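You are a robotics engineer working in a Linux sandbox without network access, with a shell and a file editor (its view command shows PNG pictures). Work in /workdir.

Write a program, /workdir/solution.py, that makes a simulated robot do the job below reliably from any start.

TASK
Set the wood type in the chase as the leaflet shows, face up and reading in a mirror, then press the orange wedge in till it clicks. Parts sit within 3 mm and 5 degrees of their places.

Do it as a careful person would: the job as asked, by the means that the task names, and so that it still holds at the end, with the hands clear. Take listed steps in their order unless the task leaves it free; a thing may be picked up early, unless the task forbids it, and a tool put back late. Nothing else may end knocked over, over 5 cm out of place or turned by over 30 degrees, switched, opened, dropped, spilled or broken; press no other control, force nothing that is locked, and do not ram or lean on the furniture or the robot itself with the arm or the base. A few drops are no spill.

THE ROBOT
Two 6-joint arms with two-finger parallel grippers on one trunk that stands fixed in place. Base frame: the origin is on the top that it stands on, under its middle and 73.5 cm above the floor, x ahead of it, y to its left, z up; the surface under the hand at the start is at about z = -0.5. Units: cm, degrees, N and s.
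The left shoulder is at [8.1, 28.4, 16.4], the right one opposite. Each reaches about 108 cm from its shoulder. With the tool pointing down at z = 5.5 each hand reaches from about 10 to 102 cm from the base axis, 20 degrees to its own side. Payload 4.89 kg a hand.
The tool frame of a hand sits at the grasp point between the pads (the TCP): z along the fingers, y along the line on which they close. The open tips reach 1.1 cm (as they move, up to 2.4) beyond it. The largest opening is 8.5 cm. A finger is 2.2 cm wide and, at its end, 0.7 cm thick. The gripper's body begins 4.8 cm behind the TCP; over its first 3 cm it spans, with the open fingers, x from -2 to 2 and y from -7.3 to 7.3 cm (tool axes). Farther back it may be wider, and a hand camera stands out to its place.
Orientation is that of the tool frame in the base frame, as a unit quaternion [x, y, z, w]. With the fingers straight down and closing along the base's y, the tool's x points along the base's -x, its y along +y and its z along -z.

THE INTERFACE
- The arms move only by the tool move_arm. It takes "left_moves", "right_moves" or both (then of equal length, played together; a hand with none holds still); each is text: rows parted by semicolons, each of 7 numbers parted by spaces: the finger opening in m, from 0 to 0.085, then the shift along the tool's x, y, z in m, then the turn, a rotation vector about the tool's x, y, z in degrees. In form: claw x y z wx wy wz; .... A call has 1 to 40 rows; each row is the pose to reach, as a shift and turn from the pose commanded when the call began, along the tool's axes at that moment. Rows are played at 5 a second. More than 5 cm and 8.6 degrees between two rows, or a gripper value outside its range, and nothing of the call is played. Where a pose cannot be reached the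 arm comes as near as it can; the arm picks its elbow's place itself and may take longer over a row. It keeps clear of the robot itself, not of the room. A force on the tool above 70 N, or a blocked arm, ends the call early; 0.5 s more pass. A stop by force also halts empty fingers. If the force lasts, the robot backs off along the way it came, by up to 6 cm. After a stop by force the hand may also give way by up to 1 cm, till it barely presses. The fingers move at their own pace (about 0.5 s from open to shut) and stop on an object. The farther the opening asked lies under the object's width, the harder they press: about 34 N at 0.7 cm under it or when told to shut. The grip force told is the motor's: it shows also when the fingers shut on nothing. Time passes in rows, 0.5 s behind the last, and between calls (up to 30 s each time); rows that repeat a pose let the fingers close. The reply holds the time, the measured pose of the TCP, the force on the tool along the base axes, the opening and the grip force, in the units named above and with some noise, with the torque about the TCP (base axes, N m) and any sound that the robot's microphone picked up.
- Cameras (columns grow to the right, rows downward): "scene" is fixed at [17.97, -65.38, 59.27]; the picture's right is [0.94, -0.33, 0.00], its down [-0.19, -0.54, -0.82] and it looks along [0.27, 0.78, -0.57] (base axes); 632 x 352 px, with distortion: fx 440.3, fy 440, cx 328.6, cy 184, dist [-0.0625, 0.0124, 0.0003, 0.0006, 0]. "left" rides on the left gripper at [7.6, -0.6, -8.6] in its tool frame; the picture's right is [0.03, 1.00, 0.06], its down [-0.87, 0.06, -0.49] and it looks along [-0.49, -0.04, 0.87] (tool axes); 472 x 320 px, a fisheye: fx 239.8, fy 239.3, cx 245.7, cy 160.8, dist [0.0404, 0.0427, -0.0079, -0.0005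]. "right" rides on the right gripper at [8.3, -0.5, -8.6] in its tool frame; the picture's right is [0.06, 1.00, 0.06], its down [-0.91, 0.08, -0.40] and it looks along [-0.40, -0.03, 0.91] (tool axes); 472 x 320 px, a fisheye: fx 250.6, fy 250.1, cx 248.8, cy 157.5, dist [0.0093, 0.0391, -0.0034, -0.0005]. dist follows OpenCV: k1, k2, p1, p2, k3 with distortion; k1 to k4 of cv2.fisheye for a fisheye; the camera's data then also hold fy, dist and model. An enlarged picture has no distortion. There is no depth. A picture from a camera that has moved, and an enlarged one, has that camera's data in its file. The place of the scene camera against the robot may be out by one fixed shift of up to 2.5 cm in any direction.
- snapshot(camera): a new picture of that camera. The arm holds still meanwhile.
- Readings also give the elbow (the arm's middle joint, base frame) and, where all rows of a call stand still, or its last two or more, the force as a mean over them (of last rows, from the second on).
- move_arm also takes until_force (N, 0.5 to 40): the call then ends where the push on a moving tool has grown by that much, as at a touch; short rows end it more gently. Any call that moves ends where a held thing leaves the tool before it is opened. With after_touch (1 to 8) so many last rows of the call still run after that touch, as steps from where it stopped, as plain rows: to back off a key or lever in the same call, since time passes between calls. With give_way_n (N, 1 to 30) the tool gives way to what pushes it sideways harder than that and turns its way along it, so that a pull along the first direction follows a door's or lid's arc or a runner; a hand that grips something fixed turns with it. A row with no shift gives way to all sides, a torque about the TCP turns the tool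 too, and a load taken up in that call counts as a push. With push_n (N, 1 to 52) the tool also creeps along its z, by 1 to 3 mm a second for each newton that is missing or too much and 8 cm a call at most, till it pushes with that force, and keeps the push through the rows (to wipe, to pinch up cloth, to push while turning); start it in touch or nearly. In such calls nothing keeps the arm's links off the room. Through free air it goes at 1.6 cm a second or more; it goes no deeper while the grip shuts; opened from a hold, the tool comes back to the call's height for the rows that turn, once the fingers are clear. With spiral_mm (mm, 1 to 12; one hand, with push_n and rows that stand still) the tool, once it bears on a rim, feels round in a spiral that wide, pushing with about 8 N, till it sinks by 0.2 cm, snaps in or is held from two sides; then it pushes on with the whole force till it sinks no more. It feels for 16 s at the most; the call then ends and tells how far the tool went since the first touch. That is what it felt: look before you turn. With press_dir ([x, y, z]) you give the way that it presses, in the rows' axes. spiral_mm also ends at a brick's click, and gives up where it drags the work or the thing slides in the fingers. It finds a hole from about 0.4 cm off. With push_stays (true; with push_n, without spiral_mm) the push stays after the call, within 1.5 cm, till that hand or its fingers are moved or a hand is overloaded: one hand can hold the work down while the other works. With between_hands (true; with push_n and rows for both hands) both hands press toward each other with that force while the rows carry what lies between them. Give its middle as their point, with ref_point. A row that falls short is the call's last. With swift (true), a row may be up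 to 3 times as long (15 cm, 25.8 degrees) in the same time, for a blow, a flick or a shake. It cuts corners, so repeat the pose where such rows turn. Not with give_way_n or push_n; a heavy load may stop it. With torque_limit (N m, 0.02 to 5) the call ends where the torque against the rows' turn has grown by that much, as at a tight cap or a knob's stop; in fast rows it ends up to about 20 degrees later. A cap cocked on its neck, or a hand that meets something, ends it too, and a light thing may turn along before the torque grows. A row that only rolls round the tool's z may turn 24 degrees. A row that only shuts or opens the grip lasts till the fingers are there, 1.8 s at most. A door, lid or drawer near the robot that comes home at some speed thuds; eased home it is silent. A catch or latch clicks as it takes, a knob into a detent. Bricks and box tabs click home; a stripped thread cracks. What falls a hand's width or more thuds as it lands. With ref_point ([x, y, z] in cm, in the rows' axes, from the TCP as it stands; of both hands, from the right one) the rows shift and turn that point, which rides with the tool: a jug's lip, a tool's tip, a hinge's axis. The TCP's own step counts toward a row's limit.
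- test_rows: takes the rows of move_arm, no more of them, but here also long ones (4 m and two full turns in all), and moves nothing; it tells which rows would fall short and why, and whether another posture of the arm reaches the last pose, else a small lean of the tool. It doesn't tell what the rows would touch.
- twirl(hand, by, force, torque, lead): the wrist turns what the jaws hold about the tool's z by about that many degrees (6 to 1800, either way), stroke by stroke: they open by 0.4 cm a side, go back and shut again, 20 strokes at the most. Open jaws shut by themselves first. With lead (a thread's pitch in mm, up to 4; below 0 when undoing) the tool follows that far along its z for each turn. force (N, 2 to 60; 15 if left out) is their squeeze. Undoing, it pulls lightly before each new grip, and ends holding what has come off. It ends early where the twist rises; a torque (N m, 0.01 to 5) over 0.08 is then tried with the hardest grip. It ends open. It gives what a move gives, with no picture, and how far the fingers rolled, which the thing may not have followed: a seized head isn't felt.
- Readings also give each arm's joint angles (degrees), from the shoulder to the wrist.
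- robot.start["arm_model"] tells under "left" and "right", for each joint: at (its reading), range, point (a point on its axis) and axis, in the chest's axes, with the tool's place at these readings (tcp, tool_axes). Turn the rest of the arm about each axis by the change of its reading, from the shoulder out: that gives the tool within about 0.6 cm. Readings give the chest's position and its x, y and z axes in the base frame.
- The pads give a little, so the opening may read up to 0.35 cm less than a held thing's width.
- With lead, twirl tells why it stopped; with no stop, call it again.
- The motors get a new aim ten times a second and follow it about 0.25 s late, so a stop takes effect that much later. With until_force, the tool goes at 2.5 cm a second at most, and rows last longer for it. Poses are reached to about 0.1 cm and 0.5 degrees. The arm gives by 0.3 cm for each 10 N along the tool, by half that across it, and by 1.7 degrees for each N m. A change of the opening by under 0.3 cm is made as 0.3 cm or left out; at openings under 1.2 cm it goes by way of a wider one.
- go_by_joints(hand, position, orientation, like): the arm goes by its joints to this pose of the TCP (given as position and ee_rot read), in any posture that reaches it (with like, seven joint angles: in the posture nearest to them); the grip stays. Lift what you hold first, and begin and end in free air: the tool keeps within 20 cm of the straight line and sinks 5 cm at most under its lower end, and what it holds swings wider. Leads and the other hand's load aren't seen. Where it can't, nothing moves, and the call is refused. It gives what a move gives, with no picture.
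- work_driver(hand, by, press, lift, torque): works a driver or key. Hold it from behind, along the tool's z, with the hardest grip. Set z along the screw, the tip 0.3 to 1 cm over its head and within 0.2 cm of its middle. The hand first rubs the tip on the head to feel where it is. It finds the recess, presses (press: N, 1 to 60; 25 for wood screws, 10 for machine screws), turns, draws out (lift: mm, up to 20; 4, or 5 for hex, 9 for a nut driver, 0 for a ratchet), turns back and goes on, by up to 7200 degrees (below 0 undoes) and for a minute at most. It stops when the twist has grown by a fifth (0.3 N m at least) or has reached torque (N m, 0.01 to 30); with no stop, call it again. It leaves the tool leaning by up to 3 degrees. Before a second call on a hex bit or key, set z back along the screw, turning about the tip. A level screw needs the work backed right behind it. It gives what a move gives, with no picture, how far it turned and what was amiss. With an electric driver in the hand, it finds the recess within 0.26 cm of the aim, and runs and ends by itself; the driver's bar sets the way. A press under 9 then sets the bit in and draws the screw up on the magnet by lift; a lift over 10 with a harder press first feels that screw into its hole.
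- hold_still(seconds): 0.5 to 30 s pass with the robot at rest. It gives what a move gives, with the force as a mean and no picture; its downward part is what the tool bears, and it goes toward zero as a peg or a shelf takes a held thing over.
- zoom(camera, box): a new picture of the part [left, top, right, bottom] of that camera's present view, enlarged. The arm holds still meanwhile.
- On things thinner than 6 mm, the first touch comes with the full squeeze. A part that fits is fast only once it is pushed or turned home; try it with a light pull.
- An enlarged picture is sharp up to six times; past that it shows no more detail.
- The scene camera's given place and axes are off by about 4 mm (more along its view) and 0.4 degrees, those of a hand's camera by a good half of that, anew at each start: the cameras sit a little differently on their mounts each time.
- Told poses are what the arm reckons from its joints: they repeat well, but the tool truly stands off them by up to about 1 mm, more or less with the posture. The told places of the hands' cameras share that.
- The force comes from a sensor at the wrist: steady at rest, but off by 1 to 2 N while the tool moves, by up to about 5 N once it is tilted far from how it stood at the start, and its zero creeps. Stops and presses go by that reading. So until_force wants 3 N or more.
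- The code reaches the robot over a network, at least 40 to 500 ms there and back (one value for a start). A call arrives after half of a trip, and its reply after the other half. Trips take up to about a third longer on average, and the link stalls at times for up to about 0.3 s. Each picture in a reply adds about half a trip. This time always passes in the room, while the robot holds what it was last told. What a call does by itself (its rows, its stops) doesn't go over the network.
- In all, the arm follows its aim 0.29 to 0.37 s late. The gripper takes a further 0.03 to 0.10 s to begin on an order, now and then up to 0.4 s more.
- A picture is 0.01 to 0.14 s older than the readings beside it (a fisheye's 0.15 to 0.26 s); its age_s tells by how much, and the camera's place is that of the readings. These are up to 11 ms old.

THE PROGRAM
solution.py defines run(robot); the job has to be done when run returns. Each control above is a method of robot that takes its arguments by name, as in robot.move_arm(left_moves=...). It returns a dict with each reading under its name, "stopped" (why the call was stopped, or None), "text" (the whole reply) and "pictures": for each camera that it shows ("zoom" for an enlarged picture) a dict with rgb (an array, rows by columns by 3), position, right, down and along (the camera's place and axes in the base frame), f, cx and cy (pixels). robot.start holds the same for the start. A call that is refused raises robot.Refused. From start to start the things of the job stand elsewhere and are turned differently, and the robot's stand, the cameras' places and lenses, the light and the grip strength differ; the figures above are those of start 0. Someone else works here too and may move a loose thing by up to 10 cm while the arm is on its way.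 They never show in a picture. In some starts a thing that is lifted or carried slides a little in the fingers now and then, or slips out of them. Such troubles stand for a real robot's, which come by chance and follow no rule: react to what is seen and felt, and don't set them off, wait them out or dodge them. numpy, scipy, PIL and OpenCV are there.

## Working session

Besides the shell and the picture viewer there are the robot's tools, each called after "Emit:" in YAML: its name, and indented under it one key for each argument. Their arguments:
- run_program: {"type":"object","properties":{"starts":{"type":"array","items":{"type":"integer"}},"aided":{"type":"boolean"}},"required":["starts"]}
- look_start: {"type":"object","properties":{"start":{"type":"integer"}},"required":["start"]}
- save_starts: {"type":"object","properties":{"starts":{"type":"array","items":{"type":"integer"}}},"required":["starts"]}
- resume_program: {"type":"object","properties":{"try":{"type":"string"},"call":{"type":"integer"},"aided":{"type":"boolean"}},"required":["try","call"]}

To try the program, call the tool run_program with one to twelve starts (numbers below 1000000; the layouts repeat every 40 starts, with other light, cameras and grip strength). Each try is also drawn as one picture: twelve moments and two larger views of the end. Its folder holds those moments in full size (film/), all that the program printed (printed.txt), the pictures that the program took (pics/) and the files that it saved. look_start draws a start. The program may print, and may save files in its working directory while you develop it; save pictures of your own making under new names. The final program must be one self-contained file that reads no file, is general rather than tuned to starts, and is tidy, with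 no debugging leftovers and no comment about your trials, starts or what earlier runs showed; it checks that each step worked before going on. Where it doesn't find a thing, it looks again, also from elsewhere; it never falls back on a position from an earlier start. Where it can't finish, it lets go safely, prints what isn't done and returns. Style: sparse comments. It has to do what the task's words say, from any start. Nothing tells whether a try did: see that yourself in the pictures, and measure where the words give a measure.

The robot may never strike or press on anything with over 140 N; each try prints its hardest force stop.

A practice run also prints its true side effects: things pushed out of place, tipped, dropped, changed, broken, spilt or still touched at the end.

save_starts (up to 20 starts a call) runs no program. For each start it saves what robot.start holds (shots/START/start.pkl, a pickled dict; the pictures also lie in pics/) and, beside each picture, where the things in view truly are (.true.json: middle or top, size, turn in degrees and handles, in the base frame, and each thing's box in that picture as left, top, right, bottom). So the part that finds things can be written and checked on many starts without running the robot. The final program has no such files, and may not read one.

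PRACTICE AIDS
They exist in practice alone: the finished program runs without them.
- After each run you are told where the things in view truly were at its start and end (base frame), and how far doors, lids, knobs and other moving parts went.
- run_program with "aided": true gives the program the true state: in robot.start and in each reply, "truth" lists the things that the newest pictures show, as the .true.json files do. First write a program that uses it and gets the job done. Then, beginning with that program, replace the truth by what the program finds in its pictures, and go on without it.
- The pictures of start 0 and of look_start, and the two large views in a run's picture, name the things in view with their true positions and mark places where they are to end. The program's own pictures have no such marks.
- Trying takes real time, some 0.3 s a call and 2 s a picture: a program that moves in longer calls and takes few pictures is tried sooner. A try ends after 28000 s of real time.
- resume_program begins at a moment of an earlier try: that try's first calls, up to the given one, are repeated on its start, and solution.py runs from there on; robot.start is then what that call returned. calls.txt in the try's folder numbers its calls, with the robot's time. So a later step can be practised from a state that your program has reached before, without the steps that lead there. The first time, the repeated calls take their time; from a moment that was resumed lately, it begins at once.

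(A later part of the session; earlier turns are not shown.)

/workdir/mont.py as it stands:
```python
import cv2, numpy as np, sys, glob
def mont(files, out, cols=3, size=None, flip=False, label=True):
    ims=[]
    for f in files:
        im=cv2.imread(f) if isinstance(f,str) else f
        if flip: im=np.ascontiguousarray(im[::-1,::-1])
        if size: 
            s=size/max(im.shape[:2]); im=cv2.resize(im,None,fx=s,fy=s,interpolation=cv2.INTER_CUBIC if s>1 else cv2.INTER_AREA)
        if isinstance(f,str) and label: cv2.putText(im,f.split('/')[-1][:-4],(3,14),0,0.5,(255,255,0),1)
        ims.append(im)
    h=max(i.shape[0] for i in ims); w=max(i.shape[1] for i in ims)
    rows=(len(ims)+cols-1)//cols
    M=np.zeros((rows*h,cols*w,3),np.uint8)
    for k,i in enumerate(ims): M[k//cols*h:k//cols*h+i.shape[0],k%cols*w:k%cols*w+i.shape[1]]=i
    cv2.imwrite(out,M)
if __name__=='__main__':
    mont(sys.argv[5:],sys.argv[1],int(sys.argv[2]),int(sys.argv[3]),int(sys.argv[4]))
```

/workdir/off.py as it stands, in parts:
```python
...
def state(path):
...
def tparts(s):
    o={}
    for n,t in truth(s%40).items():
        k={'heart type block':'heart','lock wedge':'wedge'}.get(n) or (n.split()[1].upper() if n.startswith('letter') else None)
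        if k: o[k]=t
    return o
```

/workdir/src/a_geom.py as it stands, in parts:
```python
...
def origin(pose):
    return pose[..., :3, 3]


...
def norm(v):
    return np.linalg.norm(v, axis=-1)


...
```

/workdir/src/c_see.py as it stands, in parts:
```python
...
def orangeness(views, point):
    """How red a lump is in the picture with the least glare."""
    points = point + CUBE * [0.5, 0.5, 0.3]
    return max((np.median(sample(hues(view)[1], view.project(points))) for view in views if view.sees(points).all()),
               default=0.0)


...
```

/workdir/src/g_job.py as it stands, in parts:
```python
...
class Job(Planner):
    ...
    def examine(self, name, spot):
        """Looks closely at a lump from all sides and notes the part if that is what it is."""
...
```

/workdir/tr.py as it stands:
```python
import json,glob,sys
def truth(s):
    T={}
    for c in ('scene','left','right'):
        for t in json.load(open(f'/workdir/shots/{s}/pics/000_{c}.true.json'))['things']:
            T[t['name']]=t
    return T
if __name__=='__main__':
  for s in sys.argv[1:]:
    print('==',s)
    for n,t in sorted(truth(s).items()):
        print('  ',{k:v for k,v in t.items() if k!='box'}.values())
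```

```bash
cd /workdir && cat src/g_job.py
```

```text
# ---------------------------------------------------------------- the job

STATIONS = ((0, 38, 30, 0), (0, 38, 30, 25), (1, 36, -20, 0), (1, 38, -2, 25))
SURVEY_HEIGHT = 37.0
WHOLE_VIEWS = [(0, 90, 17), (0, -90, 17)]
END_VIEWS = [(9, 180, 7), (9, 0, 7), (-9, 180, 7), (-9, 0, 7)]
MOST_PUSH = 56.0
IN_SLOT = [0.15, 0.08, 0.05, 0.5, 0.5, 1.5]


def log(*items):  #DEV
    print(*[np.round(i, 2).tolist() if isinstance(i, (np.ndarray, float, np.floating)) else 'F' + i.split()[3] if isinstance(i, str) and 'as much as was asked' in i else i for i in items], file=open('log.txt', 'a'), flush=True)  #DEV


def dump(job, tag, views=(), **more):  #DEV
    import pickle  #DEV
    job.dumps = getattr(job, 'dumps', 0) + 1  #DEV
    pack = lambda v: {**v.__dict__, 'rgb': cv2.imencode('.png', np.round(v.rgb).astype(np.uint8))[1]}  #DEV
    state = dict(more, views=[pack(v) for v in views], chase=job.chase and job.chase.__dict__, daring=job.daring, setter=job.setter and job.setter.side, parts={n: p.__dict__ for n, p in job.parts.items()},  #DEV
                 room=job.room and {k: v for k, v in job.room.__dict__.items() if k not in ('field', 'cells')}, arms=[{**{k: v for k, v in a.__dict__.items() if k not in ('robot', 'reply')}, 'lens': pack(a.lens)} for a in job.arms])  #DEV
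    pickle.dump(state, open(f'{job.dumps:02d}_{tag}.pkl', 'wb'))  #DEV


class Job(Planner):
    def __init__(self, robot):
        super().__init__(robot)
        self.reader = None
        self.wide_views, self.tiles, self.cleared = [], [], []
        self.last_places = {}

    # ------------------------------------------------------------ moving

    def travel(self, arm, goal, opening, park=None, part=None, grip=None, floor=-np.inf):
        """Brings a hand to a pose, after sending the other arm to the given park."""
        other = self.other(arm)
        if park is not None and norm(origin(other.aim) - origin(park)) > 1.0:
            situation = other.opening, arm.aim
            if self.clearance(other, park[None], *situation) < 0 or self.route(other, park, *situation) is None:
                self.travel(arm, self.parks(arm)[0], opening, None, part, grip)
            self.travel(other, park, other.opening)
        rows = self.route(arm, goal, opening, other.aim, part, grip, floor)
        if rows is None:
            dump(self, 'route', side=arm.side, goal=goal, opening=opening, part=part and part.name, grip=grip and grip.__dict__, floor=floor); log('NOROUTE', arm.side, origin(arm.aim), origin(goal))  #DEV
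            raise Trouble(f'no clear way for the {arm.side} arm')
        stopped = arm.play(rows, opening)
        if stopped or norm(origin(arm.pose) - origin(goal)) > 0.7:
            log('SHORT', arm.side, stopped, origin(arm.pose), origin(goal), arm.reply['text'][-300:])  #DEV
            arm.aim = arm.pose
            raise Trouble(f'the {arm.side} arm did not get through')

    def back_off(self):
        """Raises whichever hand is down among the parts."""
        for arm in self.arms:
            rise = self.chase.table + 9.0 - arm.aim[2, 3]
            if rise > 0:
                arm.line(shift(z=rise) @ arm.aim, 1.5)

    def park_for(self, arm, poses):
        """The other arm's first park that leaves room for the most of these poses, and which those are."""
        options = [(park, self.clearance(arm, poses, 8.5, park) > 0.5) for park in self.parks(self.other(arm))]
        return max(options, key=lambda option: option[1].sum())

    # ------------------------------------------------------------ finding things

    def find_chase(self, arm, wide):
        score, guess = spot_chase(wide)
        if score > 0.45:
            view = arm.zoom_at(origin(guess.pose), 14.5)
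            if view.shows(carry(guess.pose, guess.outline()[0])).all():
                chase, support = fit_chase(guess, [view], (0.8, 0.5, 0.3, 0.15), [1, 0.5, 0.15, 3, 0.05])
                log('chase', arm.side, score, support, origin(chase.pose), chase.scale)  #DEV
                if support > 0.85 and 0.8 < chase.scale < 1.2:
                    self.adopt_chase(chase, [view])

    def adopt_chase(self, chase, views):
        """Takes over a fitted chase, turned so that its line starts at the arrow."""
        evidence = sum(arrow_evidence(chase, view) for view in views) + 10 * chase.pose[0, 1]
        self.chase = Chase(chase.pose @ turn('z', 180 * (evidence < 0)), chase.scale)
        self.reader = Reader(self.chase)
        log('arrow', evidence)  #DEV

    def read(self, view):
        """Notes the loose parts in a picture and returns them."""
        seen = {}
        for part in sorted(self.reader.letters(view), key=lambda part: -part.score):
            near = [other for other in self.parts.values() if norm(origin(other.pose) - origin(part.pose)) < 1.8]
            in_chase = box_distance(origin(part.pose), *self.chase.boxes()[0]) < 0.5
            if in_chase or part.name in seen or any(o.name != part.name and o.rank() > part.rank() for o in near):
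                continue
            seen[part.name] = part
            old = self.parts.get(part.name)
            if old is None or (not old.seated and part.score > (old.score if old in near else min(old.score, 0.8))):
                self.parts = {name: other for name, other in self.parts.items() if other not in near}
                self.parts[part.name] = part
                self.cleared.append(part.box())
        return seen

    def map_room(self):
        self.room = Room(self.wide_views, self.chase, self.cleared, [arm.base for arm in self.arms])

    def survey(self):
        """Looks over the table from high up, above everything that stands on it. Yields enlarged pictures."""
        for arm in self.arms if self.room is None else []:
            arm.line(shift(z=max(0.0, SURVEY_HEIGHT - arm.aim[2, 3])) @ arm.aim, opening=8.5)
        for index, x, y, tilt in STATIONS:
            arm = self.arms[index]
            goal = shift(x, y, SURVEY_HEIGHT) @ turn('y', tilt) @ DOWN
            with contextlib.suppress(Trouble):
                self.travel(arm, goal, 8.5, self.other(arm).park(PARKS[1 - index]), floor=SURVEY_HEIGHT)
            wide = arm.snapshot()
            self.wide_views.append(wide)
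            side = 0.62 * wide.size[1]
            yield from (arm.zoom([left, 0, left + side, side]) for left in np.linspace(0, wide.size[0] - side, 3))
            if self.chase is None:
                self.find_chase(arm, wide)

    def take_stock(self):
        self.parts, self.cleared = {}, []
        for view in self.tiles:
            self.read(view)
        self.map_room()
        log('seen', {n: (round(p.score, 2), *np.round(p.pose[:2, 3], 1).tolist()) for n, p in self.parts.items()})  #DEV

    def viewpoints(self, arm, point, distance, radius, count):
        """A park for the other arm, and clear poses from which the camera sees a point slantwise from all round."""
        lean, toward, spin = lattice([0, 22, 44], np.arange(0, 360, 45), np.arange(0, 360, 30)).reshape(-1, 3)[84:].T
        sight = turn('y', np.degrees(np.arctan(radius / distance)) - 51)[:3, 2]
        poses = (frame(point) @ turn('z', toward) @ turn('y', lean) @ turn('z', spin - toward) @ DOWN
                 @ frame(-origin(arm.bracket) - distance * sight))
        park, clear = self.park_for(arm, poses)
        rays = origin(poses @ arm.bracket) - point
        balls = np.pad(point + np.linspace(0.1, 1, 12)[:, None] * rays[:, None], [(0, 0), (0, 0), (0, 1)], constant_values=1.5)
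        for others in (*arm.links(poses)[0][:2], self.other(arm).body(park[None]), POLE):
            clear &= gaps(balls, others) > 0
        clear &= self.room.distance(balls[:, 3:, :3]).min(1) > 0
        cost = 0.5 * lean + np.abs(np.degrees(np.arccos(unit(rays)[:, 2])) - 36)
        apart, chosen = np.where(clear, 330.0 / count, 0.0), []
        while len(chosen) < count and apart.max() > 35:
            chosen.append(np.argmax(np.where(apart > 35, apart - cost, -np.inf)))
            apart = np.minimum(apart, np.abs(wrap(bearing(rays) - bearing(rays[chosen[-1]]))))
        return arm, park, sorted(poses[chosen], key=lambda pose: arm.posture(pose)[5])

    def circle(self, point, distance, radius, count):
        """Pictures of a place from several sides, taken by the setting hand unless the other does better."""
        arm, park, poses = max((self.viewpoints(arm, point, distance, radius, count)
                                for arm in (self.setter, self.other(self.setter))), key=lambda plan: min(3, len(plan[2])))
        views = []
        for pose in poses:
            with contextlib.suppress(Trouble):
                self.travel(arm, pose, 8.5, park)
                views.append(arm.zoom_at(point, radius))
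        log(' circle', arm.side, point, distance, len(poses), len(views))  #DEV
        return views

    def hull(self, name, views, point, reach, cell, height=6.0):
        def is_free(points):
            free = np.min([box_distance(points, *box) for box in self.obstacles(None)], axis=0) > 0.1
            for foot in (POLE[0, :3], self.arms[0].base, self.arms[1].base):
                free &= norm((points - foot)[:, :2]) > 6.5
            return free & (points[:, 0] > -1) & (self.room.distance(points + (3.5 * UP if name == 'wedge' else 0.0)) > 0.0)

        low = np.array([point[0] - reach, point[1] - reach, self.chase.table + cell / 2])
        return Hull(views, self.chase, low, low + [2 * reach, 2 * reach, height], cell, is_free)

    def examine(self, name, spot):
        """Looks closely at a lump from all sides and notes the part if that is what it is."""
        views = self.circle(spot, 21.0, 5.0, 4)
        part = Part(name, self.chase.scale)
        if len(views) > 1:
            part.pose, part.score = find_pose(views, part, self.hull(name, views, spot, 4.0, 0.2), self.reader,
                                              self.obstacles(None))
        dump(self, 'examine', views, name=name, spot=spot, pose=part.pose)  #DEV
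        log(' examine', name, spot, part.score, *([origin(part.pose), 'up', part.pose[2, :3]] if part.score else []))  #DEV
        if part.score > 0.55:
            self.parts[name] = part
            self.cleared.append(part.box())
        return name in self.parts

    def search(self, name):
        """Looks for a part where it was last seen, then from high up, then all round the chase."""
        log('search', name, self.last_places.get(name))  #DEV
        places = [carry(self.chase.pose, [x, y, 0.0]) for y in (-14, 14) for x in (-28, 28, -10, 10)]
        places += [carry(self.chase.pose, [x, y, 0.0]) for x, y in ((38, 0), (-38, 0), (0, 0), (15, -28), (-15, -28))]
        if name in self.last_places:
            last = np.array([*self.last_places[name][:2], self.chase.table + 1.0])
            places = [last, None] + sorted(places, key=lambda place: norm(place - last))
        for place in places:
            views = list(self.survey()) if place is None else self.circle(place, 32.0, 13.0, 3)
            dump(self, 'search', views, name=name, spot=place)  #DEV
            for view in views:
                self.read(view)
            if name in self.parts and self.parts[name].score < 0.78:
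                self.examine(name, origin(self.parts.pop(name).pose))
            if name not in self.parts and place is not None:
                any(self.examine(name, spot) for spot in self.hull(name, views, place, 13.0, 0.4).lumps()[:2])
            if name in self.parts:
                return self.map_room()
        raise Trouble(f'the {name} block was not found')

    def find_wedge(self):
        lumps = self.hull('wedge', self.tiles, origin(self.chase.pose), 48.0, 0.5, 2.0).lumps()
        log('wedge lumps', lumps)  #DEV
        if not any(self.examine('wedge', spot) for spot in lumps[:3]):
            self.search('wedge')
        self.map_room()

    def chase_views(self, arm, spots):
        """Close pictures of the chase from those of the spots (along it, hand's turn, height) that are in reach."""
        poses = np.array([self.chase.pose @ shift(x, 0, z) @ turn('z', spin) @ DOWN for x, spin, z in spots])
        park, clear = self.park_for(arm, poses)
        for k in sorted(np.flatnonzero(clear), key=lambda k: arm.posture(poses[k])[5]):
            with contextlib.suppress(Trouble):
                self.travel(arm, poses[k], 8.5, park)
                yield arm.zoom_at(carry(self.chase.pose, [spots[k][0], 0, 0]), 5.0 if spots[k][2] < 10 else 13.0)

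    def poise(self, arm, spot):
        """Brings the shut fingers over a level spot, and returns the pose in which they touch it."""
        pokes = spot @ turn('z', np.array([0, 180])) @ shift(z=tip_depth(0)) @ DOWN
        park, clear = self.park_for(arm, shift(z=3.0) @ pokes)
        poke = pokes[np.argmin(np.abs(arm.posture(pokes) - arm.posture(arm.aim))[:, 5] + 360 * ~clear)]
        self.travel(arm, shift(z=3.0) @ poke, 0.0, park)
        return poke

    def feel_floor(self, arm, chase):
        """The height of the slot's floor, by a light touch of the shut fingers."""
        poke = self.poise(arm, chase.pose)
        arm.line(shift(z=0.3) @ poke)
        touched = arm.line(shift(z=-2.2) @ poke, 0.15, until_force=3.0)
        floor = arm.pose[2, 3] - tip_depth(0)
        log('touch', floor, arm.reading('ft_force'), 'vision', chase.pose[2, 3] - SLOT_DEPTH * chase.scale)  #DEV
        arm.line(shift(z=5.0) @ poke, rest=0)
        if not touched:
            raise Trouble('the floor of the chase was not felt')
        return floor

    def calibrate(self):
        """Measures the chase from several sides and by touch, and along with it how the cameras sit."""
        arm, mounts = self.setter, {}
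        others = list(self.chase_views(self.other(arm), END_VIEWS))
        views = list(self.chase_views(arm, WHOLE_VIEWS + END_VIEWS))
        if len(views) < 2:
            raise Trouble('the chase is out of reach')
        chase, _ = fit_chase(self.chase, views, (0.8, 0.5, 0.3), [0.5, 0.5, 0.15, 1, 0.03], mounts)
        chase.pose[2, 3] = self.feel_floor(arm, chase) + SLOT_DEPTH * chase.scale
        chase, support = fit_chase(chase, views + others, (0.6, 0.3, 0.15, 0.1), [0.3, 0.3, 0.003, 1, 0.02], mounts)
        if support < 0.7:
            raise Trouble('the chase could not be measured')
        chase, _ = fit_chase(chase, views, (0.6, 0.3, 0.15, 0.1), [0.3, 0.3, 0.003, 1, 0.02], mounts)
        for holder in self.arms + self.tiles + self.wide_views:
            holder.mount(mounts.get(holder.side, np.eye(4)))
        self.adopt_chase(chase, views)
        log('calibrated', arm.side, len(views), support, origin(chase.pose), bearing(chase.pose[:3, 0]), '%.4f' % chase.scale, 'table', chase.table, step_of(arm.correction), len(others), step_of(self.other(arm).correction))  #DEV
        self.take_stock()
        dump(self, 'stock', self.tiles + self.wide_views)  #DEV

    def confirm(self, view, part, guesses, priors):
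        """Fits a part anew in a close picture, and tells whether that shows it there beyond doubt."""
        pose, support = fit_part([view], part, guesses, priors, self.obstacles(part)[3:], 3)
        colour = sample(likeness(view, self.chase, origin(pose)), view.project(carry(pose, CUBE * part.half / 2)))
        letter = self.reader.match(view, part, pose) if part.name in GLYPHS and pose[2, 2] > 0.9 else None
        log(' confirm', part.name, support, letter, colour.mean().item(), step_of(inv(guesses[len(guesses) // 2]) @ pose))  #DEV
        if part.name == 'wedge': log('  flipped', fit_part([view], part, (pose @ turn('x', 180))[None], priors, self.obstacles(part)[3:])[1])  #DEV
        there = colour.mean() > 0.2 and (support > 0.7 if letter is None else letter > 0.6 and support > 0.55)
        if not there: dump(self, 'confirm', [view], part=part.name, guesses=guesses, priors=priors)  #DEV
        if there:
            part.pose = pose
        return there

    def inspect(self, arm, part):
        """Measures a part from just above it, and tells whether it lies about as was thought."""
        expected = part.pose
        view = arm.zoom_at(origin(expected), 5.0)
        x, y, spin = lattice(around(0.9, 0.1), around(0.9, 0.1), around(6, 3)).reshape(-1, 3).T
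        upright = np.abs(expected[2, :3])
        guesses = frame(origin(expected)) @ shift(x, y) @ turn('z', spin) @ frame(rotation=expected[:3, :3])
        there = self.confirm(view, part, guesses, [*(0.2 - 0.17 * upright), *(0.3 + 4 * upright)])
        del self.parts[part.name]
        self.read(view)
        if there:
            self.parts[part.name] = part
        elif part.name not in self.parts or alike(expected, self.parts[part.name].pose, 0.5, 6):
            raise Lost('it was not where it had been')
        return there

    def shows_seated(self, view, part):
        seat = self.chase.seat(part)
        return self.confirm(view, part, seat @ shift(around(0.8, 0.05)), IN_SLOT) and alike(seat, part.pose, 0.4, 4.0)

    def unseated(self, names):
        """Those of the parts that no picture of the chase shows in their seats."""
        spots = WHOLE_VIEWS
        for _ in range(2):
            for view in self.chase_views(self.setter, spots):
                names = [name for name in names if not self.shows_seated(view, self.parts[name])]
                if not names:
                    return []
            seats = [inv(self.chase.pose) @ self.chase.seat(self.parts[name]) for name in names]
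            spots = [(seat[0, 3], spin, 7) for seat in seats for spin in (0, 90, 180, -90)]
        return names

    # ------------------------------------------------------------ handling

    def holds(self, arm, grip):
        return -0.5 < arm.reading('width') - grip.width < 0.25

    def check_hold(self, arm, grip):
        if not self.holds(arm, grip):
            raise Lost('it left the fingers')

    def pick(self, arm, part, grip):
        tool = part.pose @ grip.tool
        arm.line(tool @ shift(z=-2.6), until_force=8.0, rest=0)
        arm.line(tool, 0.5, until_force=6.0, rest=1)
        arrived = alike(tool, arm.pose, 0.5, 3.0)
        if arrived:
            arm.grip(grip.width - 1.0)
        log(' pick', step_of(inv(tool) @ arm.pose)[:3], 'w', arm.reading('width'), grip.width, arm.reading('gripper_force'), arm.reading('ft_force'))  #DEV
        if not (arrived and self.holds(arm, grip)):
            arm.grip(max(grip.open, float(arm.reading('width')) + 0.6))
            arm.line(tool @ shift(z=-APPROACH))
            raise Trouble('it was not gripped')
        grip.tool = grip.tool @ frame(origin(inv(tool) @ arm.pose) * [1, 0, 1])

    def measure_hold(self, arm, part, grip):
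        """Finds in a picture how the part sits in the fingers now."""
        self.check_hold(arm, grip)
        pose = arm.pose @ inv(grip.tool)
        view = arm.zoom_at(origin(pose), 3.8)
        across = np.abs(np.round(grip.tool[:3, 1]))
        sideways = unit(np.cross(arm.pose[:3, 1], origin(pose) - view.eye))
        slips = lattice(around(1.2, 0.08), around(30, 3)).reshape(-1, 2)
        guesses = frame(slips[:, :1] * sideways) @ pose @ nudge(slips[:, 1:] * np.r_[0, 0, 0, across])
        seen, support = fit_part([view], part, pose[None], [*(0.1 - 0.04 * across), *(0.5 + across)])
        slid, rival = fit_part([view], part, guesses, [*(0.3 - 0.24 * across), *(0.5 + 2.5 * across)], tries=8)
        log(' hold', support, step_of(inv(pose) @ seen), 'rival', rival, step_of(inv(pose) @ slid), 'SLID' * bool(rival > max(0.6, support + 0.18)))  #DEV
        if support < 0.8 or rival > support + 0.06: dump(self, 'hold', [view], part=part.name, pose=pose, seen=seen, slid=slid, side=arm.side, grip=grip.__dict__)  #DEV
        if max(support, rival) > 0.6:
            grip.tool = inv(slid if rival > support + 0.18 else seen) @ arm.pose

    def let_go(self, arm):
        arm.grip(float(arm.reading('width')) + 0.9)
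        arm.line(shift(z=LIFT + 1.0) @ arm.aim, 1.5)

    def put_down(self, arm, part, grip, place):
        """Sets the held part down, as near to level as the hand has room for."""
        self.travel(arm, shift(z=LIFT) @ place @ grip.planned, arm.opening, None, part, grip)
        self.measure_hold(arm, part, grip)
        lean = step_of(grip.planned @ inv(grip.tool)) * [0, 0, 0, 1, 1, 1]
        poses = place @ nudge(np.linspace(0, 1, 9)[:, None] * lean)
        tools = shift(z=part.half_height(poses) - part.half_height(place)) @ poses @ grip.tool
        tool = tools[np.argmax(np.minimum(self.clearance(arm, tools, grip.open, self.other(arm).aim, part), 0.2))]
        arm.line(shift(z=1.0) @ tool, 0.5, until_force=6.0, rest=0)
        arm.line(shift(z=-0.6) @ tool, 0.2, until_force=3.0)
        log(' put', step_of(inv(place) @ arm.pose @ inv(grip.tool)), arm.reading('ft_force'))  #DEV
        if arm.pose[2, 3] > tool[2, 3] + 0.3:
            arm.line(shift(z=-0.6) @ tool, 0.2, until_force=4.0)
        self.check_hold(arm, grip)
        if arm.pose[2, 3] > tool[2, 3] + 0.8:
            self.failed.append((arm.side, tool))
            raise Trouble('there was no room to set it down')
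        part.pose = place
        self.cleared.append(part.box())
        self.let_go(arm)

    def insert(self, arm, part, grip):
        """Lowers the held part into the slot, a little short of the line, and slides it up to the line."""
        depth, seat = SLOT_DEPTH * part.scale, self.chase.seat(part)
        hemmed_in = any(other.seated and (inv(seat) @ other.pose)[0, 3] < 0 for other in self.parts.values())
        gap = 0.0 if part.name == 'wedge' else 0.12 if hemmed_in else 0.7

        def tool_at(height):
            return seat @ shift(-gap, 0, height) @ grip.tool

        def offset():
            return origin(inv(seat) @ arm.pose @ inv(grip.tool))

        self.travel(arm, tool_at(LIFT - 0.8), arm.opening, None, part, grip)
        for feeling in (False, True):
            arm.line(tool_at(depth + 1.4), 0.5, until_force=6.0)
            self.measure_hold(arm, part, grip)
            if not alike(inv(grip.planned), inv(grip.tool), 0.6, 8.0):
                raise Trouble('it slid in the fingers')
            arm.line(tool_at(depth + 0.3), 0.5, until_force=6.0)
            hover = offset()  #DEV
            arm.line(tool_at(0.15), 0.15, until_force=4.0)
            log(' down', hover, offset(), arm.reading('ft_force'), 'RIM' * bool(offset()[2] > depth - 0.4))  #DEV
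            self.check_hold(arm, grip)
            if feeling and offset()[2] > depth - 0.4:
                arm.play(arm.aim, push_n=6.0, spiral_mm=3.0)
                log(' spiral', offset(), arm.reading('ft_force'))  #DEV
                arm.aim = arm.pose
                arm.line(shift(z=0.15 - offset()[2]) @ arm.aim, 0.15, until_force=4.0)
            if offset()[2] < depth - 0.4:
                break
        else:
            raise Trouble('it did not go into the chase')
        if gap:
            arm.line(frame(seat[:3, 0] * (0.6 - offset()[0])) @ arm.aim, 0.12, until_force=4.0)
        slide = offset()  #DEV
        arm.line(shift(z=-0.7) @ arm.aim, 0.1, until_force=3.0)
        log(' slide', slide, 'floor', offset())  #DEV
        self.check_hold(arm, grip)
        part.pose = seat
        self.let_go(arm)

    def give_back(self, arm, part, grip):
        """After a move that failed, puts the part back where it was taken, or else straight down."""
        arm.grip(arm.opening)
        self.check_hold(arm, grip)
        try:
            self.back_off()
            self.put_down(arm, part, grip, part.pose)
        except Trouble as trouble:
            if self.holds(arm, grip):
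                arm.line(shift(z=self.chase.table - arm.aim[2, 3]) @ arm.aim, 0.4, until_force=4.0)
                self.let_go(arm)
            raise Lost(trouble) from trouble

    def advance(self, part, arm, park, grip, place):
        """One move of a part on its way to its seat."""
        log(part.name, arm.side, 'seat' if place is None else origin(place), 'at', origin(part.pose), 'tilt', np.degrees(np.arccos(min(1, -(part.pose @ grip.tool)[2, 2]))), 'dare', self.daring, 't', arm.reply['time_s'])  #DEV
        self.last_places[part.name] = origin(part.pose)
        try:
            self.travel(arm, part.pose @ grip.tool @ shift(z=-APPROACH), grip.open, park)
            if not self.inspect(arm, part):
                return
            self.pick(arm, part, grip)
        except Trouble:
            self.failed.append((arm.side, part.pose @ grip.tool))
            raise
        try:
            arm.line(shift(z=LIFT) @ arm.aim, 1.2, rest=0)
            self.check_hold(arm, grip)
            if place is None:
                self.insert(arm, part, grip)
            else:
                self.put_down(arm, part, grip, place)
        except Trouble:
            self.give_back(arm, part, grip)
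            raise
        finally:
            self.last_places[part.name] = origin(arm.pose)
        if place is None:
            part.seated = self.shows_seated(arm.zoom_at(origin(part.pose), 4.6), part) or not self.unseated([part.name])

    def set_part(self, name):
        reason, self.failed = 'it took too many moves', []
        for _ in range(14):
            if name not in self.parts:
                self.search(name)
            part = self.parts[name]
            if part.seated:
                return
            plan = self.plan(part)
            try:
                self.advance(part, *plan)
            except Trouble as trouble:
                log('LOST' if isinstance(trouble, Lost) else 'TROUBLE', name, trouble)  #DEV
                reason = trouble
                self.back_off()
                if isinstance(trouble, Lost):
                    self.parts.pop(name, None)
        raise Trouble(f'the {name} block could not be set: {reason}')

    def set_line(self):
        astray = LINE
        for _ in range(3):
            for name in astray:
                self.set_part(name)
            astray = self.unseated(LINE)
            log('line check', astray)  #DEV
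            if not astray:
                return
            for name in astray:
                self.parts[name].seated = False
        raise Trouble('the line does not stay in place')

    def press_wedge(self):
        """Presses on the wedge with the shut fingers, harder and harder till it clicks."""
        arm, wedge = self.setter, self.parts['wedge']
        for _ in range(3):
            tool = self.poise(arm, self.chase.seat(wedge) @ shift(wedge.half[0] - 1.3, 0, wedge.half[2]))
            arm.grip(0.0)
            arm.line(shift(z=-0.6) @ tool, 0.2, until_force=3.0)
            for _ in range(14):
                arm.line(shift(z=-0.2) @ arm.aim)
                log(' press', origin(inv(tool) @ arm.pose), arm.reading('ft_force'), arm.clicked)  #DEV
                if arm.clicked or arm.reading('ft_force')[2] > MOST_PUSH or arm.pose[2, 3] < tool[2, 3] - 0.6:
                    break
            arm.line(shift(z=4.0) @ tool, 1.5)
            if arm.clicked:
                return
        raise Trouble('the wedge did not click')

    def work(self):
        self.tiles = list(self.survey())
        if self.chase is None:
            raise Trouble('the chase was not found')
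        self.take_stock()
        self.choose_setter()
        self.calibrate()
        for name in LINE:
            if name not in self.parts:
                self.search(name)
        self.find_wedge()
        self.set_line()
        self.setter.clicked = False
        self.set_part('wedge')
        self.press_wedge()
        astray = self.unseated(LINE + ['wedge'])
        log('FINAL', astray, [np.round(origin(inv(self.chase.seat(p)) @ p.pose)[0], 2).item() for p in map(self.parts.get, LINE + ['wedge'])])  #DEV
        if astray:
            raise Trouble('out of place after locking: ' + ', '.join(astray))

    def withdraw(self):
        if self.setter is not None:
            self.back_off()
            with contextlib.suppress(Trouble):
                self.travel(self.setter, self.parks(self.setter)[0], 8.5)


def run(robot):
    job = Job(robot)
    try:
        job.work()
        print('The line is set and the wedge has clicked in.')
    except (Trouble, robot.Refused) as trouble:
        waiting = [name for name in LINE + ['wedge'] if name not in job.parts or not job.parts[name].seated]
        print(f'Not done: {trouble}. Not set: {", ".join(waiting) or "nothing"}.')
    job.withdraw()
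```

```bash
cd /workdir && cat ed.py off.py x2.py x3.py lg.py t27.py; ls stock runs keep; cat runs/*021*/printed.txt | head -60
```

```text
def sub(p,a,b):
    s=open(p).read(); assert s.count(a)==1,(p,a,s.count(a)); open(p,'w').write(s.replace(a,b))
def between(p,a,b,new):
    s=open(p).read(); i=s.index(a); k=s.index(b,i) if b else len(s); open(p,'w').write(s[:i]+new+s[k:])
A,B,C,D,E,F,G=[f'/workdir/src/{n}.py' for n in 'a_geom b_parts c_see d_room e_arm f_plan g_job'.split()]
import glob,pickle,time,sys,json
exec(''.join(open(f).read() for f in sorted(glob.glob('/workdir/src/[a-z]_*.py'))))
from tr import truth
from mont import mont
np.set_printoptions(legacy='1.25',suppress=True,precision=2,linewidth=170)
def mk(cls,d):
    o=cls.__new__(cls); o.__dict__.update(d); return o
def unview(d):
    v=mk(View,d); v.rgb=cv2.imdecode(d['rgb'],1).astype(np.float32); return v
def state(path):
    s=pickle.load(open(path,'rb'))
    j=mk(Job,dict(failed=[],wide_views=[],tiles=[],cleared=[],daring=s['daring']))
    j.chase=s['chase'] and mk(Chase,s['chase'])
    j.reader=j.chase and Reader(j.chase)
    j.arms=[mk(Arm,a) for a in s['arms']]
    for a in j.arms: a.lens=unview(a.lens)
    j.setter=s['setter'] and j.arms[s['setter']=='right']
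    j.parts={n:mk(Part,p) for n,p in s['parts'].items()}
    j.room=r=s['room'] and mk(Room,s['room'])
    if r:
        r.cells = lattice(r.CORNER[0] + np.arange(130), r.CORNER[1] + np.arange(220), [r.table])[:, :, 0]
        r.field = ndimage.distance_transform_edt(np.arange(1, 46) > r.heights[..., None])
    s['views']=[unview(v) for v in s['views']]
    if s.get('grip'): s['grip']=mk(Grip,s['grip'])
    return j,s
def draw(view,items,size=None):
    im=np.ascontiguousarray(np.clip(view.rgb,0,255).astype(np.uint8)[...,::-1])
    for pts in items:
        for u in view.project(pts): cv2.circle(im,tuple(np.round(np.clip(u,-999,999)*16).astype(int)),14,(255,255,0),-1,cv2.LINE_AA,4)
    return im
def big(view,items,centre,radius,size=520,gain=1.0):
    r=radius*view.resolution(centre); c=view.project(centre); k=size/2/r
    M=np.array([[k,0,size/2-k*c[0]],[0,k,size/2-k*c[1]]])
    im=cv2.warpAffine(np.clip(view.rgb*gain,0,255).astype(np.uint8)[...,::-1],M,(size,size),flags=cv2.INTER_CUBIC)
    for pts,col in zip(items,((255,255,0),(255,0,255),(0,255,255))):
        for u in view.project(pts): cv2.circle(im,tuple(np.round(np.clip((u-c)*k+size/2,-999,999)*16).astype(int)),22,col,-1,cv2.LINE_AA,4)
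    return im
def tparts(s):
    o={}
    for n,t in truth(s%40).items():
        k={'heart type block':'heart','lock wedge':'wedge'}.get(n) or (n.split()[1].upper() if n.startswith('letter') else None)
        if k: o[k]=t
    return o


def run(robot):
    job = Job(robot)
    job.survey(); job.choose_setter(); job.calibrate(); job.find_wedge()
    rng = np.random.default_rng(int(abs(job.chase.pose[0, 3]) * 1000))
    real_insert = job.insert
    def drop(arm, part, grip):
        job.insert = real_insert
        done = sum(WIDTHS[n] for n in LINE if job.parts[n].seated)
        pose = job.chase.pose @ shift(11 - done + rng.uniform(-5, 3), rng.uniform(-3.2, 3.2), 4.0) @ turn('z', rng.uniform(-40, 40))
        job.travel(arm, pose @ grip.tool, arm.opening, None, part, grip)
        arm.grip(6.0)
        log('DROPPED', part.name)
        raise Trouble('test drop')
    try:
        for name in LINE + ['wedge']:
            job.insert = drop
            job.set_part(name)
        job.press_wedge()
    except Trouble as trouble:
        print('Not done:', trouble)


def run(robot):
    arm = Arm(robot, 'left')
    def test(poses):
        steps = step_of(inv(arm.aim) @ poses) / [100, 100, 100, 1, 1, 1]
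        rows = ';'.join(' '.join(f'{value:.5f}' for value in (0.04, *step)) for step in steps)
        try:
            r = robot.test_rows(left_moves=rows)
            print({k: v for k, v in r.items() if k != 'text'}, '||', r['text'][:500])
        except robot.Refused as e:
            print('refused', e)
    arm.line(shift(40, 30, 37) @ DOWN)
    arm.line(arm.aim @ turn('z', -120))
    test(arm.aim @ turn('z', np.linspace(10, 260, 26)))
    test(in_rows(arm.aim, shift(14, 30, 10) @ DOWN, 4))
import sys,glob,re
def nums(l): return [float(x) for x in re.findall(r'-?\d+\.?\d*',l)]
for d in sorted(glob.glob(f'/workdir/runs/{sys.argv[1]}*'),key=lambda d:int(d.split('start')[1])):
    L=open(d+'/log.txt').read().splitlines(); out=[]; press=[]; cur=''
    for l in L:
        w=l.split()
        if len(w)>2 and w[1] in('left','right') and ' tilt ' in l:
            cur=w[0]
            if w[2]!='seat' and cur!='wedge' or 'dare 0.0' not in l: out.append(f"{cur}:{w[1][0]}{'S' if w[2]=='seat' else 'R'}{float(w[w.index('tilt')+1]):.0f}"+'!'*('dare 0.0' not in l))
        elif l.startswith('calibrated'): out.append(f'{w[1]} {w[2]} {w[3]}')
        elif l.startswith(('LOST','TROUBLE','NOROUTE','SHORT','DROPPED')): out.append(l[:75].replace('it was not where it had been','moved'))
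        elif l.startswith('search'): out.append('search '+w[1])
        elif l.startswith(' circle') and w[-2]!=w[-1]: out.append(f'circle {w[-1]}/{w[-2]}')
        elif l.startswith(' examine'): out.append(f'ex {w[1]} {w[5]}'+(' up'+l.split('up')[1] if w[1]!='wedge' and 'up' in l else ''))
        elif l.startswith(' hold') and ('SLID' in l or nums(l)[0]<0.75): n=nums(l); out.append(f"hold {cur} {n[0]}/{n[7]}"+(f' SLID {n[8:14]}' if 'SLID' in l else ''))
        elif 'RIM' in l or l.startswith(' spiral'): out.append(cur+l[:7]+str(nums(l)[-6:-3]))
        elif l.startswith(' put') and abs(nums(l)[2])>0.3: out.append(cur+l[:50])
        elif l.startswith('  flipped') and nums(l)[0]>conf-0.05 and cur=='wedge' and not seated: out.append(f'flip {conf}/{nums(l)[0]}')
        elif l.startswith('  !') and 'snap' not in l: out.append(cur+'!'+re.sub(r'.*arm can: row \d+ .row \d+: (the arm would)?','',l[3:])[:90])
        elif l.startswith('line check') and '[]' not in l: out.append(l)
        elif l.startswith(' press'): press.append(nums(l)[5])
        elif l.startswith('FINAL'): out.append(l[:l.index(']')+1]+f' {min(nums(l))}..{max(nums(l))}')
        if l.startswith(' confirm'): conf=nums(l)[0]
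        seated = l.startswith(' slide') or (l.startswith(' ') and globals().get('seated',False))
    print(d.split('/')[-1],'|'.join(out),'press',press and max(press))
from off import *
for f in sorted(glob.glob('stock/*.pkl'),key=lambda f:int(f[6:-4])):
    n=int(f[6:-4]); 
    if sys.argv[1:] and str(n) not in sys.argv[1:]: continue
    j,s=state(f); T=tparts(n); V=s['views'][:12]
    t=time.time(); lumps=j.hull('wedge',V,origin(j.chase.pose),48.0,0.5,2.0).lumps()
    def nm(p): return ([k for k,t in T.items() if norm(p[:2]-t['centre'][:2])<2.2]+[str(p[:2].round())])[0]
    print(n,sorted([(round(float(orangeness(V,p)),2),nm(p)) for p in lumps])[::-1][:6],'wood',max(orangeness(V,origin(p.pose)) for k,p in j.parts.items() if k!='heart').round(2),'miss',[k for k in LINE if k not in j.parts])
keep:
015
016_10
016_3
016_7
017_3
017_7
018_3
018_7

runs:
004_start0
005_start0
007_start0
008_start12
008_start34
009_start0
010_start41
010_start42
010_start44
010_start45
010_start46
010_start50
010_start53
010_start57
010_start63
010_start65
010_start71
010_start78
011_start0
012_start0
013_start38
014_start0
015_start0
016_start10
016_start3
016_start7
017_start3
017_start7
018_start3
018_start7
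019_start0
019_start1
019_start2
019_start4
020_start11
020_start12
020_start13
020_start16
020_start4
020_start5
020_start6
020_start7
020_start8
020_start9
021_start0

stock:
0.pkl
1.pkl
11.pkl
12.pkl
13.pkl
16.pkl
2.pkl
4.pkl
5.pkl
6.pkl
7.pkl
8.pkl
9.pkl
{'stopped': None, 'left hand would fall short': 'row 19, 20, 21, 22, 23, 24, 25, 26 (row 19: joint 6 at its end (1 is at the shoulder); short by 0.2 cm and 111.0 degrees; another posture of the arm reaches the last pose)', 'pictures': {}} || left hand would fall short: row 19, 20, 21, 22, 23, 24, 25, 26 (row 19: joint 6 at its end (1 is at the shoulder); short by 0.2 cm and 111.0 degrees; another posture of the arm reaches the last pose)
{'stopped': None, 'left hand would fall short': "row 13, 14, 15, 16 (row 13: the arm would meet the robot's body; short by 0.9 cm and 3.0 degrees; no clear posture reaches the last pose from here; it does with the tool turned by [21.0, 21.0, 0.0] degrees about the base axes)", 'pictures': {}} || left hand would fall short: row 13, 14, 15, 16 (row 13: the arm would meet the robot's body; short by 0.9 cm and 3.0 degrees; no clear posture reaches the last pose from here; it does with the tool turned by [21.0, 21.0, 0.0] degrees about the base axes)
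```

```bash
cd /workdir && cat > t28.py <<'E'
from off import *
ds=[]
for n in range(40):
    T=tparts(n); w=np.array(T['wedge']['centre'][:2]) if 'wedge' in T else None
    if w is not None: ds.append(min(norm(w-np.array(t['centre'][:2])) for k,t in T.items() if k!='wedge'))
print(np.sort(ds))
for f in sorted(glob.glob('runs/0[12][09]*/*examine.pkl')+glob.glob('keep/*/*examine.pkl')):
    try: j,s=state(f)
    except Exception as e: print(f,'err',e); continue
    if s['pose'] is None: print(f,s['name'],None); continue
    V=s['views']; p=origin(s['pose'])
    near=[(k,round(float(orangeness(V,origin(q.pose))),2)) for k,q in j.parts.items() if norm(origin(q.pose)-p)<5.5]
    print(f,s['name'],p,[round(float(orangeness([v],p)),2) for v in V],near)
E
python3 t28.py; python3 t27.py
```

```text
[ 4.33  4.83  5.09  5.21  5.59  6.    6.16  6.31  6.45  6.54  6.85  6.99  7.03  7.14  7.34  7.4   8.04  8.16  8.6   8.77  8.95  8.95  9.02  9.56  9.76 10.1  10.12 10.13
 10.2  11.62 11.73 12.24 12.68 13.22 13.51 13.63 14.44 14.83 15.2  16.04]
keep/017_3/02_examine.pkl wedge [15.07 -2.16  0.25] [1.06, 1.04, 0.91] []
keep/017_7/04_examine.pkl wedge [ 23.49 -13.27   0.22] [0.44, 0.46, 0.89, 0.85] []
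keep/018_7/03_examine.pkl wedge [ 23.49 -13.24   0.2 ] [0.6, 0.49, 0.84, 0.82] []
keep/018_7/06_examine.pkl O [36.55  7.57  0.56] [0.15, 0.15, 0.24, 0.31] []
runs/019_start0/02_examine.pkl wedge [43.55 14.45  0.36] [0.52, 0.8, 1.02, 1.02] []
runs/019_start1/02_examine.pkl wedge [31.2 18.3 -0.2] [0.92, 1.03, 0.73, 0.56] []
runs/019_start2/02_examine.pkl wedge [ 31.83 -15.84   0.47] [0.7, 0.51, 0.83, 0.91] [('L', 0.89)]
runs/019_start4/02_examine.pkl wedge None
runs/019_start4/03_examine.pkl wedge None
runs/019_start4/06_examine.pkl wedge [21.05 -1.81  0.04] [0.9, 0.74, 0.95, 1.0] []
runs/019_start4/11_examine.pkl wedge [21.05 -1.82 -0.  ] [0.6, 0.88, 0.96, 1.01] []
runs/020_start11/02_examine.pkl wedge [40.38 13.88  0.26] [0.94, 0.34, 0.95, 1.02] []
runs/020_start12/02_examine.pkl wedge [25.34 39.76  0.23] [0.85, 0.94, 0.74, 0.86] []
runs/020_start13/02_examine.pkl wedge [27.21 -2.93  0.48] [0.69, 0.92, 1.03, 0.99] []
runs/020_start16/02_examine.pkl wedge [44.1  11.04 -0.13] [0.72, 0.94, 0.88, 0.63] []
runs/020_start4/04_examine.pkl wedge [21.08 -1.82  0.04] [0.89, 0.75, 0.95, 1.0] []
runs/020_start4/10_examine.pkl O None
runs/020_start4/11_examine.pkl O [ 3.4  35.86  1.02] [0.21, 0.18, 0.18, 0.25] []
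runs/020_start4/14_examine.pkl O None
runs/020_start4/15_examine.pkl O [11.95 44.45  3.62] [0.0, 0.23, 0.16, 0.18] []
runs/020_start4/17_examine.pkl O [10.55 33.48  3.85] [0.16, 0.14, 0.27] []
runs/020_start4/18_examine.pkl O [12.1  47.49  1.03] [0.2, 0.22, 0.25, 0.24] []
runs/020_start4/21_examine.pkl O [32.53 23.07  3.36] [0.16, 0.27, 0.31, 0.36] [('K', 0.29), ('heart', 1.21), ('Y', 0.35)]
runs/020_start4/22_examine.pkl O [32.05 15.78  3.76] [0.16, 0.24, 0.22, 0.33] [('H', 0.24), ('A', 0.28), ('N', 0.31), ('K', 0.32)]
runs/020_start4/24_examine.pkl O [45.18 68.48  3.6 ] [0.28, 0.25] []
runs/020_start4/25_examine.pkl O [21.32 70.29  3.95] [0.28, 0.26] []
runs/020_start4/27_examine.pkl O [21.05 -1.88  0.99] [0.89, 0.57, 0.93, 1.0] [('wedge', 1.0)]
runs/020_start4/28_examine.pkl O [31.49 18.88  3.4 ] [0.09, 0.24, 0.26, 0.32] [('N', 0.26), ('K', 0.3), ('heart', 1.16), ('Y', 0.27)]
runs/020_start4/30_examine.pkl O [52.87 27.98  3.86] [0.27, 0.21, 0.26, 0.12] []
runs/020_start4/31_examine.pkl O [53.26 35.33  3.61] [0.18, 0.06, 0.17, 0.03] []
runs/020_start4/33_examine.pkl O [41.51 49.5   0.15] [0.3, 0.45, 0.39, 0.33] []
runs/020_start4/34_examine.pkl O [57.35 42.1   3.55] [0.28, 0.33, 0.12] []
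runs/020_start4/36_examine.pkl O [-11.64  21.12   3.76] [0.0, 0.03, 0.2, 0.11] []
runs/020_start4/37_examine.pkl O None
runs/020_start4/39_examine.pkl O [51.82 18.17  2.89] [0.07, 0.2, 0.16, 0.17] []
runs/020_start4/40_examine.pkl O [31.83 14.27  3.47] [0.2, 0.24, 0.26, 0.34] [('H', 0.3), ('A', 0.32), ('N', 0.38), ('K', 0.37)]
runs/020_start4/42_examine.pkl O [ 28.69 -17.14   1.12] [0.32, 0.3, 0.45, 0.25] []
runs/020_start4/43_examine.pkl O [21.   -1.86  0.97] [0.56, 0.96, 0.93, 1.0] [('wedge', 1.01)]
runs/020_start4/45_examine.pkl O [ 42.89 -11.56   0.78] [0.24, 0.33, 0.44, 0.35] []
runs/020_start4/46_examine.pkl O [ 44.23 -23.45   0.69] [0.41, 0.29, 0.28, 0.44] []
runs/020_start4/48_examine.pkl O [ 14.34 -32.66   1.2 ] [0.23, 0.17, 0.2, 0.0] []
runs/020_start4/49_examine.pkl O [ 25.36 -14.99   0.7 ] [0.2, 0.22, 0.22, 0.27] []
runs/020_start5/02_examine.pkl wedge [ 26.17 -10.64  -0.02] [0.78, 0.95, 0.87, 0.84] [('H', 0.31)]
runs/020_start6/02_examine.pkl wedge [45.2  49.88 -0.15] [1.0, 1.06, 1.01, 0.95] [('N', 0.35)]
runs/020_start7/04_examine.pkl wedge [ 23.48 -13.25   0.23] [0.45, 0.43, 0.87, 0.84] []
runs/020_start8/05_examine.pkl wedge [26.   13.5  -0.12] [0.48, 0.53, 0.67, 1.01] []
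runs/020_start9/02_examine.pkl wedge [38.   -6.13  0.85] [0.67, 0.6, 1.06, 1.08] []
0 [(0.88, 'wedge'), (0.47, 'heart'), (0.4, '[ 44. -44.]'), (0.39, '[ 74. -28.]'), (0.39, '[ 74. -27.]'), (0.39, '[ 74. -27.]')] wood 0.36 miss []
1 [(0.7, 'wedge'), (0.42, '[ 36. -33.]'), (0.39, '[ 22. -40.]'), (0.37, '[ 37. -37.]'), (0.37, '[ 21. -34.]'), (0.37, '[ 17. -35.]')] wood 0.38 miss []
2 [(0.78, 'wedge'), (0.48, '[ 36. -35.]'), (0.42, '[31. 42.]'), (0.4, '[ 49. -32.]'), (0.39, '[ 51. -34.]'), (0.39, '[ 49. -27.]')] wood 0.82 miss []
4 [(0.63, 'wedge'), (0.45, '[ 22. -24.]'), (0.38, '[53. 27.]'), (0.38, '[ 21. -27.]'), (0.38, 'A'), (0.37, '[ 37. -23.]')] wood 0.52 miss []
5 [(0.75, 'wedge'), (0.48, '[ 26. -32.]'), (0.46, '[ 25. -30.]'), (0.44, '[ 42. -28.]'), (0.43, '[ 26. -37.]'), (0.42, '[ 45. -27.]')] wood 0.41 miss []
6 [(1.11, 'wedge'), (0.46, 'Y'), (0.41, '[38.  3.]'), (0.4, '[37. 60.]'), (0.39, '[31. 75.]'), (0.39, 'E')] wood 0.38 miss []
7 [(0.72, 'wedge'), (0.6, 'heart'), (0.39, '[70. 41.]'), (0.39, '[ 44. -34.]'), (0.38, '[69. 48.]'), (0.38, '[ 40. -37.]')] wood 0.38 miss []
8 [(0.51, 'wedge'), (0.36, '[ 40. -40.]'), (0.34, '[ 38. -32.]'), (0.34, '[ 20. -31.]'), (0.32, '[ 41. -33.]'), (0.31, '[56. 13.]')] wood 0.33 miss []
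9 [(0.87, 'wedge'), (0.5, '[ 41. -33.]'), (0.49, '[ 41. -37.]'), (0.49, '[ 41. -37.]'), (0.46, 'E'), (0.44, '[ 36. -33.]')] wood 0.49 miss []
11 [(1.5, '[ 40. -33.]'), (0.79, 'wedge'), (0.7, '[ 42. -34.]'), (0.48, '[22. -0.]'), (0.48, '[21.  2.]'), (0.4, 'E')] wood 0.41 miss []
12 [(0.85, 'heart'), (0.82, 'wedge'), (0.56, '[22. 23.]'), (0.52, 'heart'), (0.52, '[43. 12.]'), (0.42, '[22. 62.]')] wood 0.43 miss []
13 [(0.81, 'wedge'), (0.74, 'wedge'), (0.47, '[ 25. -23.]'), (0.38, '[ 31. -24.]'), (0.38, 'T'), (0.37, '[ 52. -20.]')] wood 0.41 miss []
16 [(0.73, 'wedge'), (0.69, 'heart'), (0.66, 'wedge'), (0.43, '[ 33. -37.]'), (0.41, '[ 48. -31.]'), (0.39, '[ 33. -41.]')] wood 0.41 miss []
```

```bash
cd /workdir && cat tr.py; ls shots | tr '\n' ' '; python3 - <<'E'
import glob,json,collections
from tr import truth
import os
c=collections.Counter()
for s in sorted(map(int,os.listdir('shots'))):
    T=truth(s)
    for n,t in T.items():
        if 'block' in n or 'wedge' in n:
            c[tuple(sorted(t.keys()))]+=1
print(c); print(T['lock wedge'])
E
```

```text
import json,glob,sys
def truth(s):
    T={}
    for c in ('scene','left','right'):
        for t in json.load(open(f'/workdir/shots/{s}/pics/000_{c}.true.json'))['things']:
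            T[t['name']]=t
    return T
if __name__=='__main__':
  for s in sys.argv[1:]:
    print('==',s)
    for n,t in sorted(truth(s).items()):
        print('  ',{k:v for k,v in t.items() if k!='box'}.values())
0 1 10 1000 1004 11 12 13 14 15 16 17 18 19 2 20 21 22 23 24 25 26 27 28 29 3 30 31 32 33 34 35 36 37 38 39 4 40 41 44 46 5 500006 6 7 8 80 84 86 9 Counter({('box', 'centre', 'foot_top_z', 'name', 'size', 'tilt', 'yaw'): 506, ('centre', 'foot_top_z', 'name', 'size', 'tilt', 'yaw'): 72})
{'name': 'lock wedge', 'centre': [45.2, 49.9, -0.2], 'size': [1.6, 3.0, 2.2], 'yaw': -29.0, 'tilt': 90, 'foot_top_z': [-0.9, 0.6], 'box': [410, 118, 424, 134]}
```

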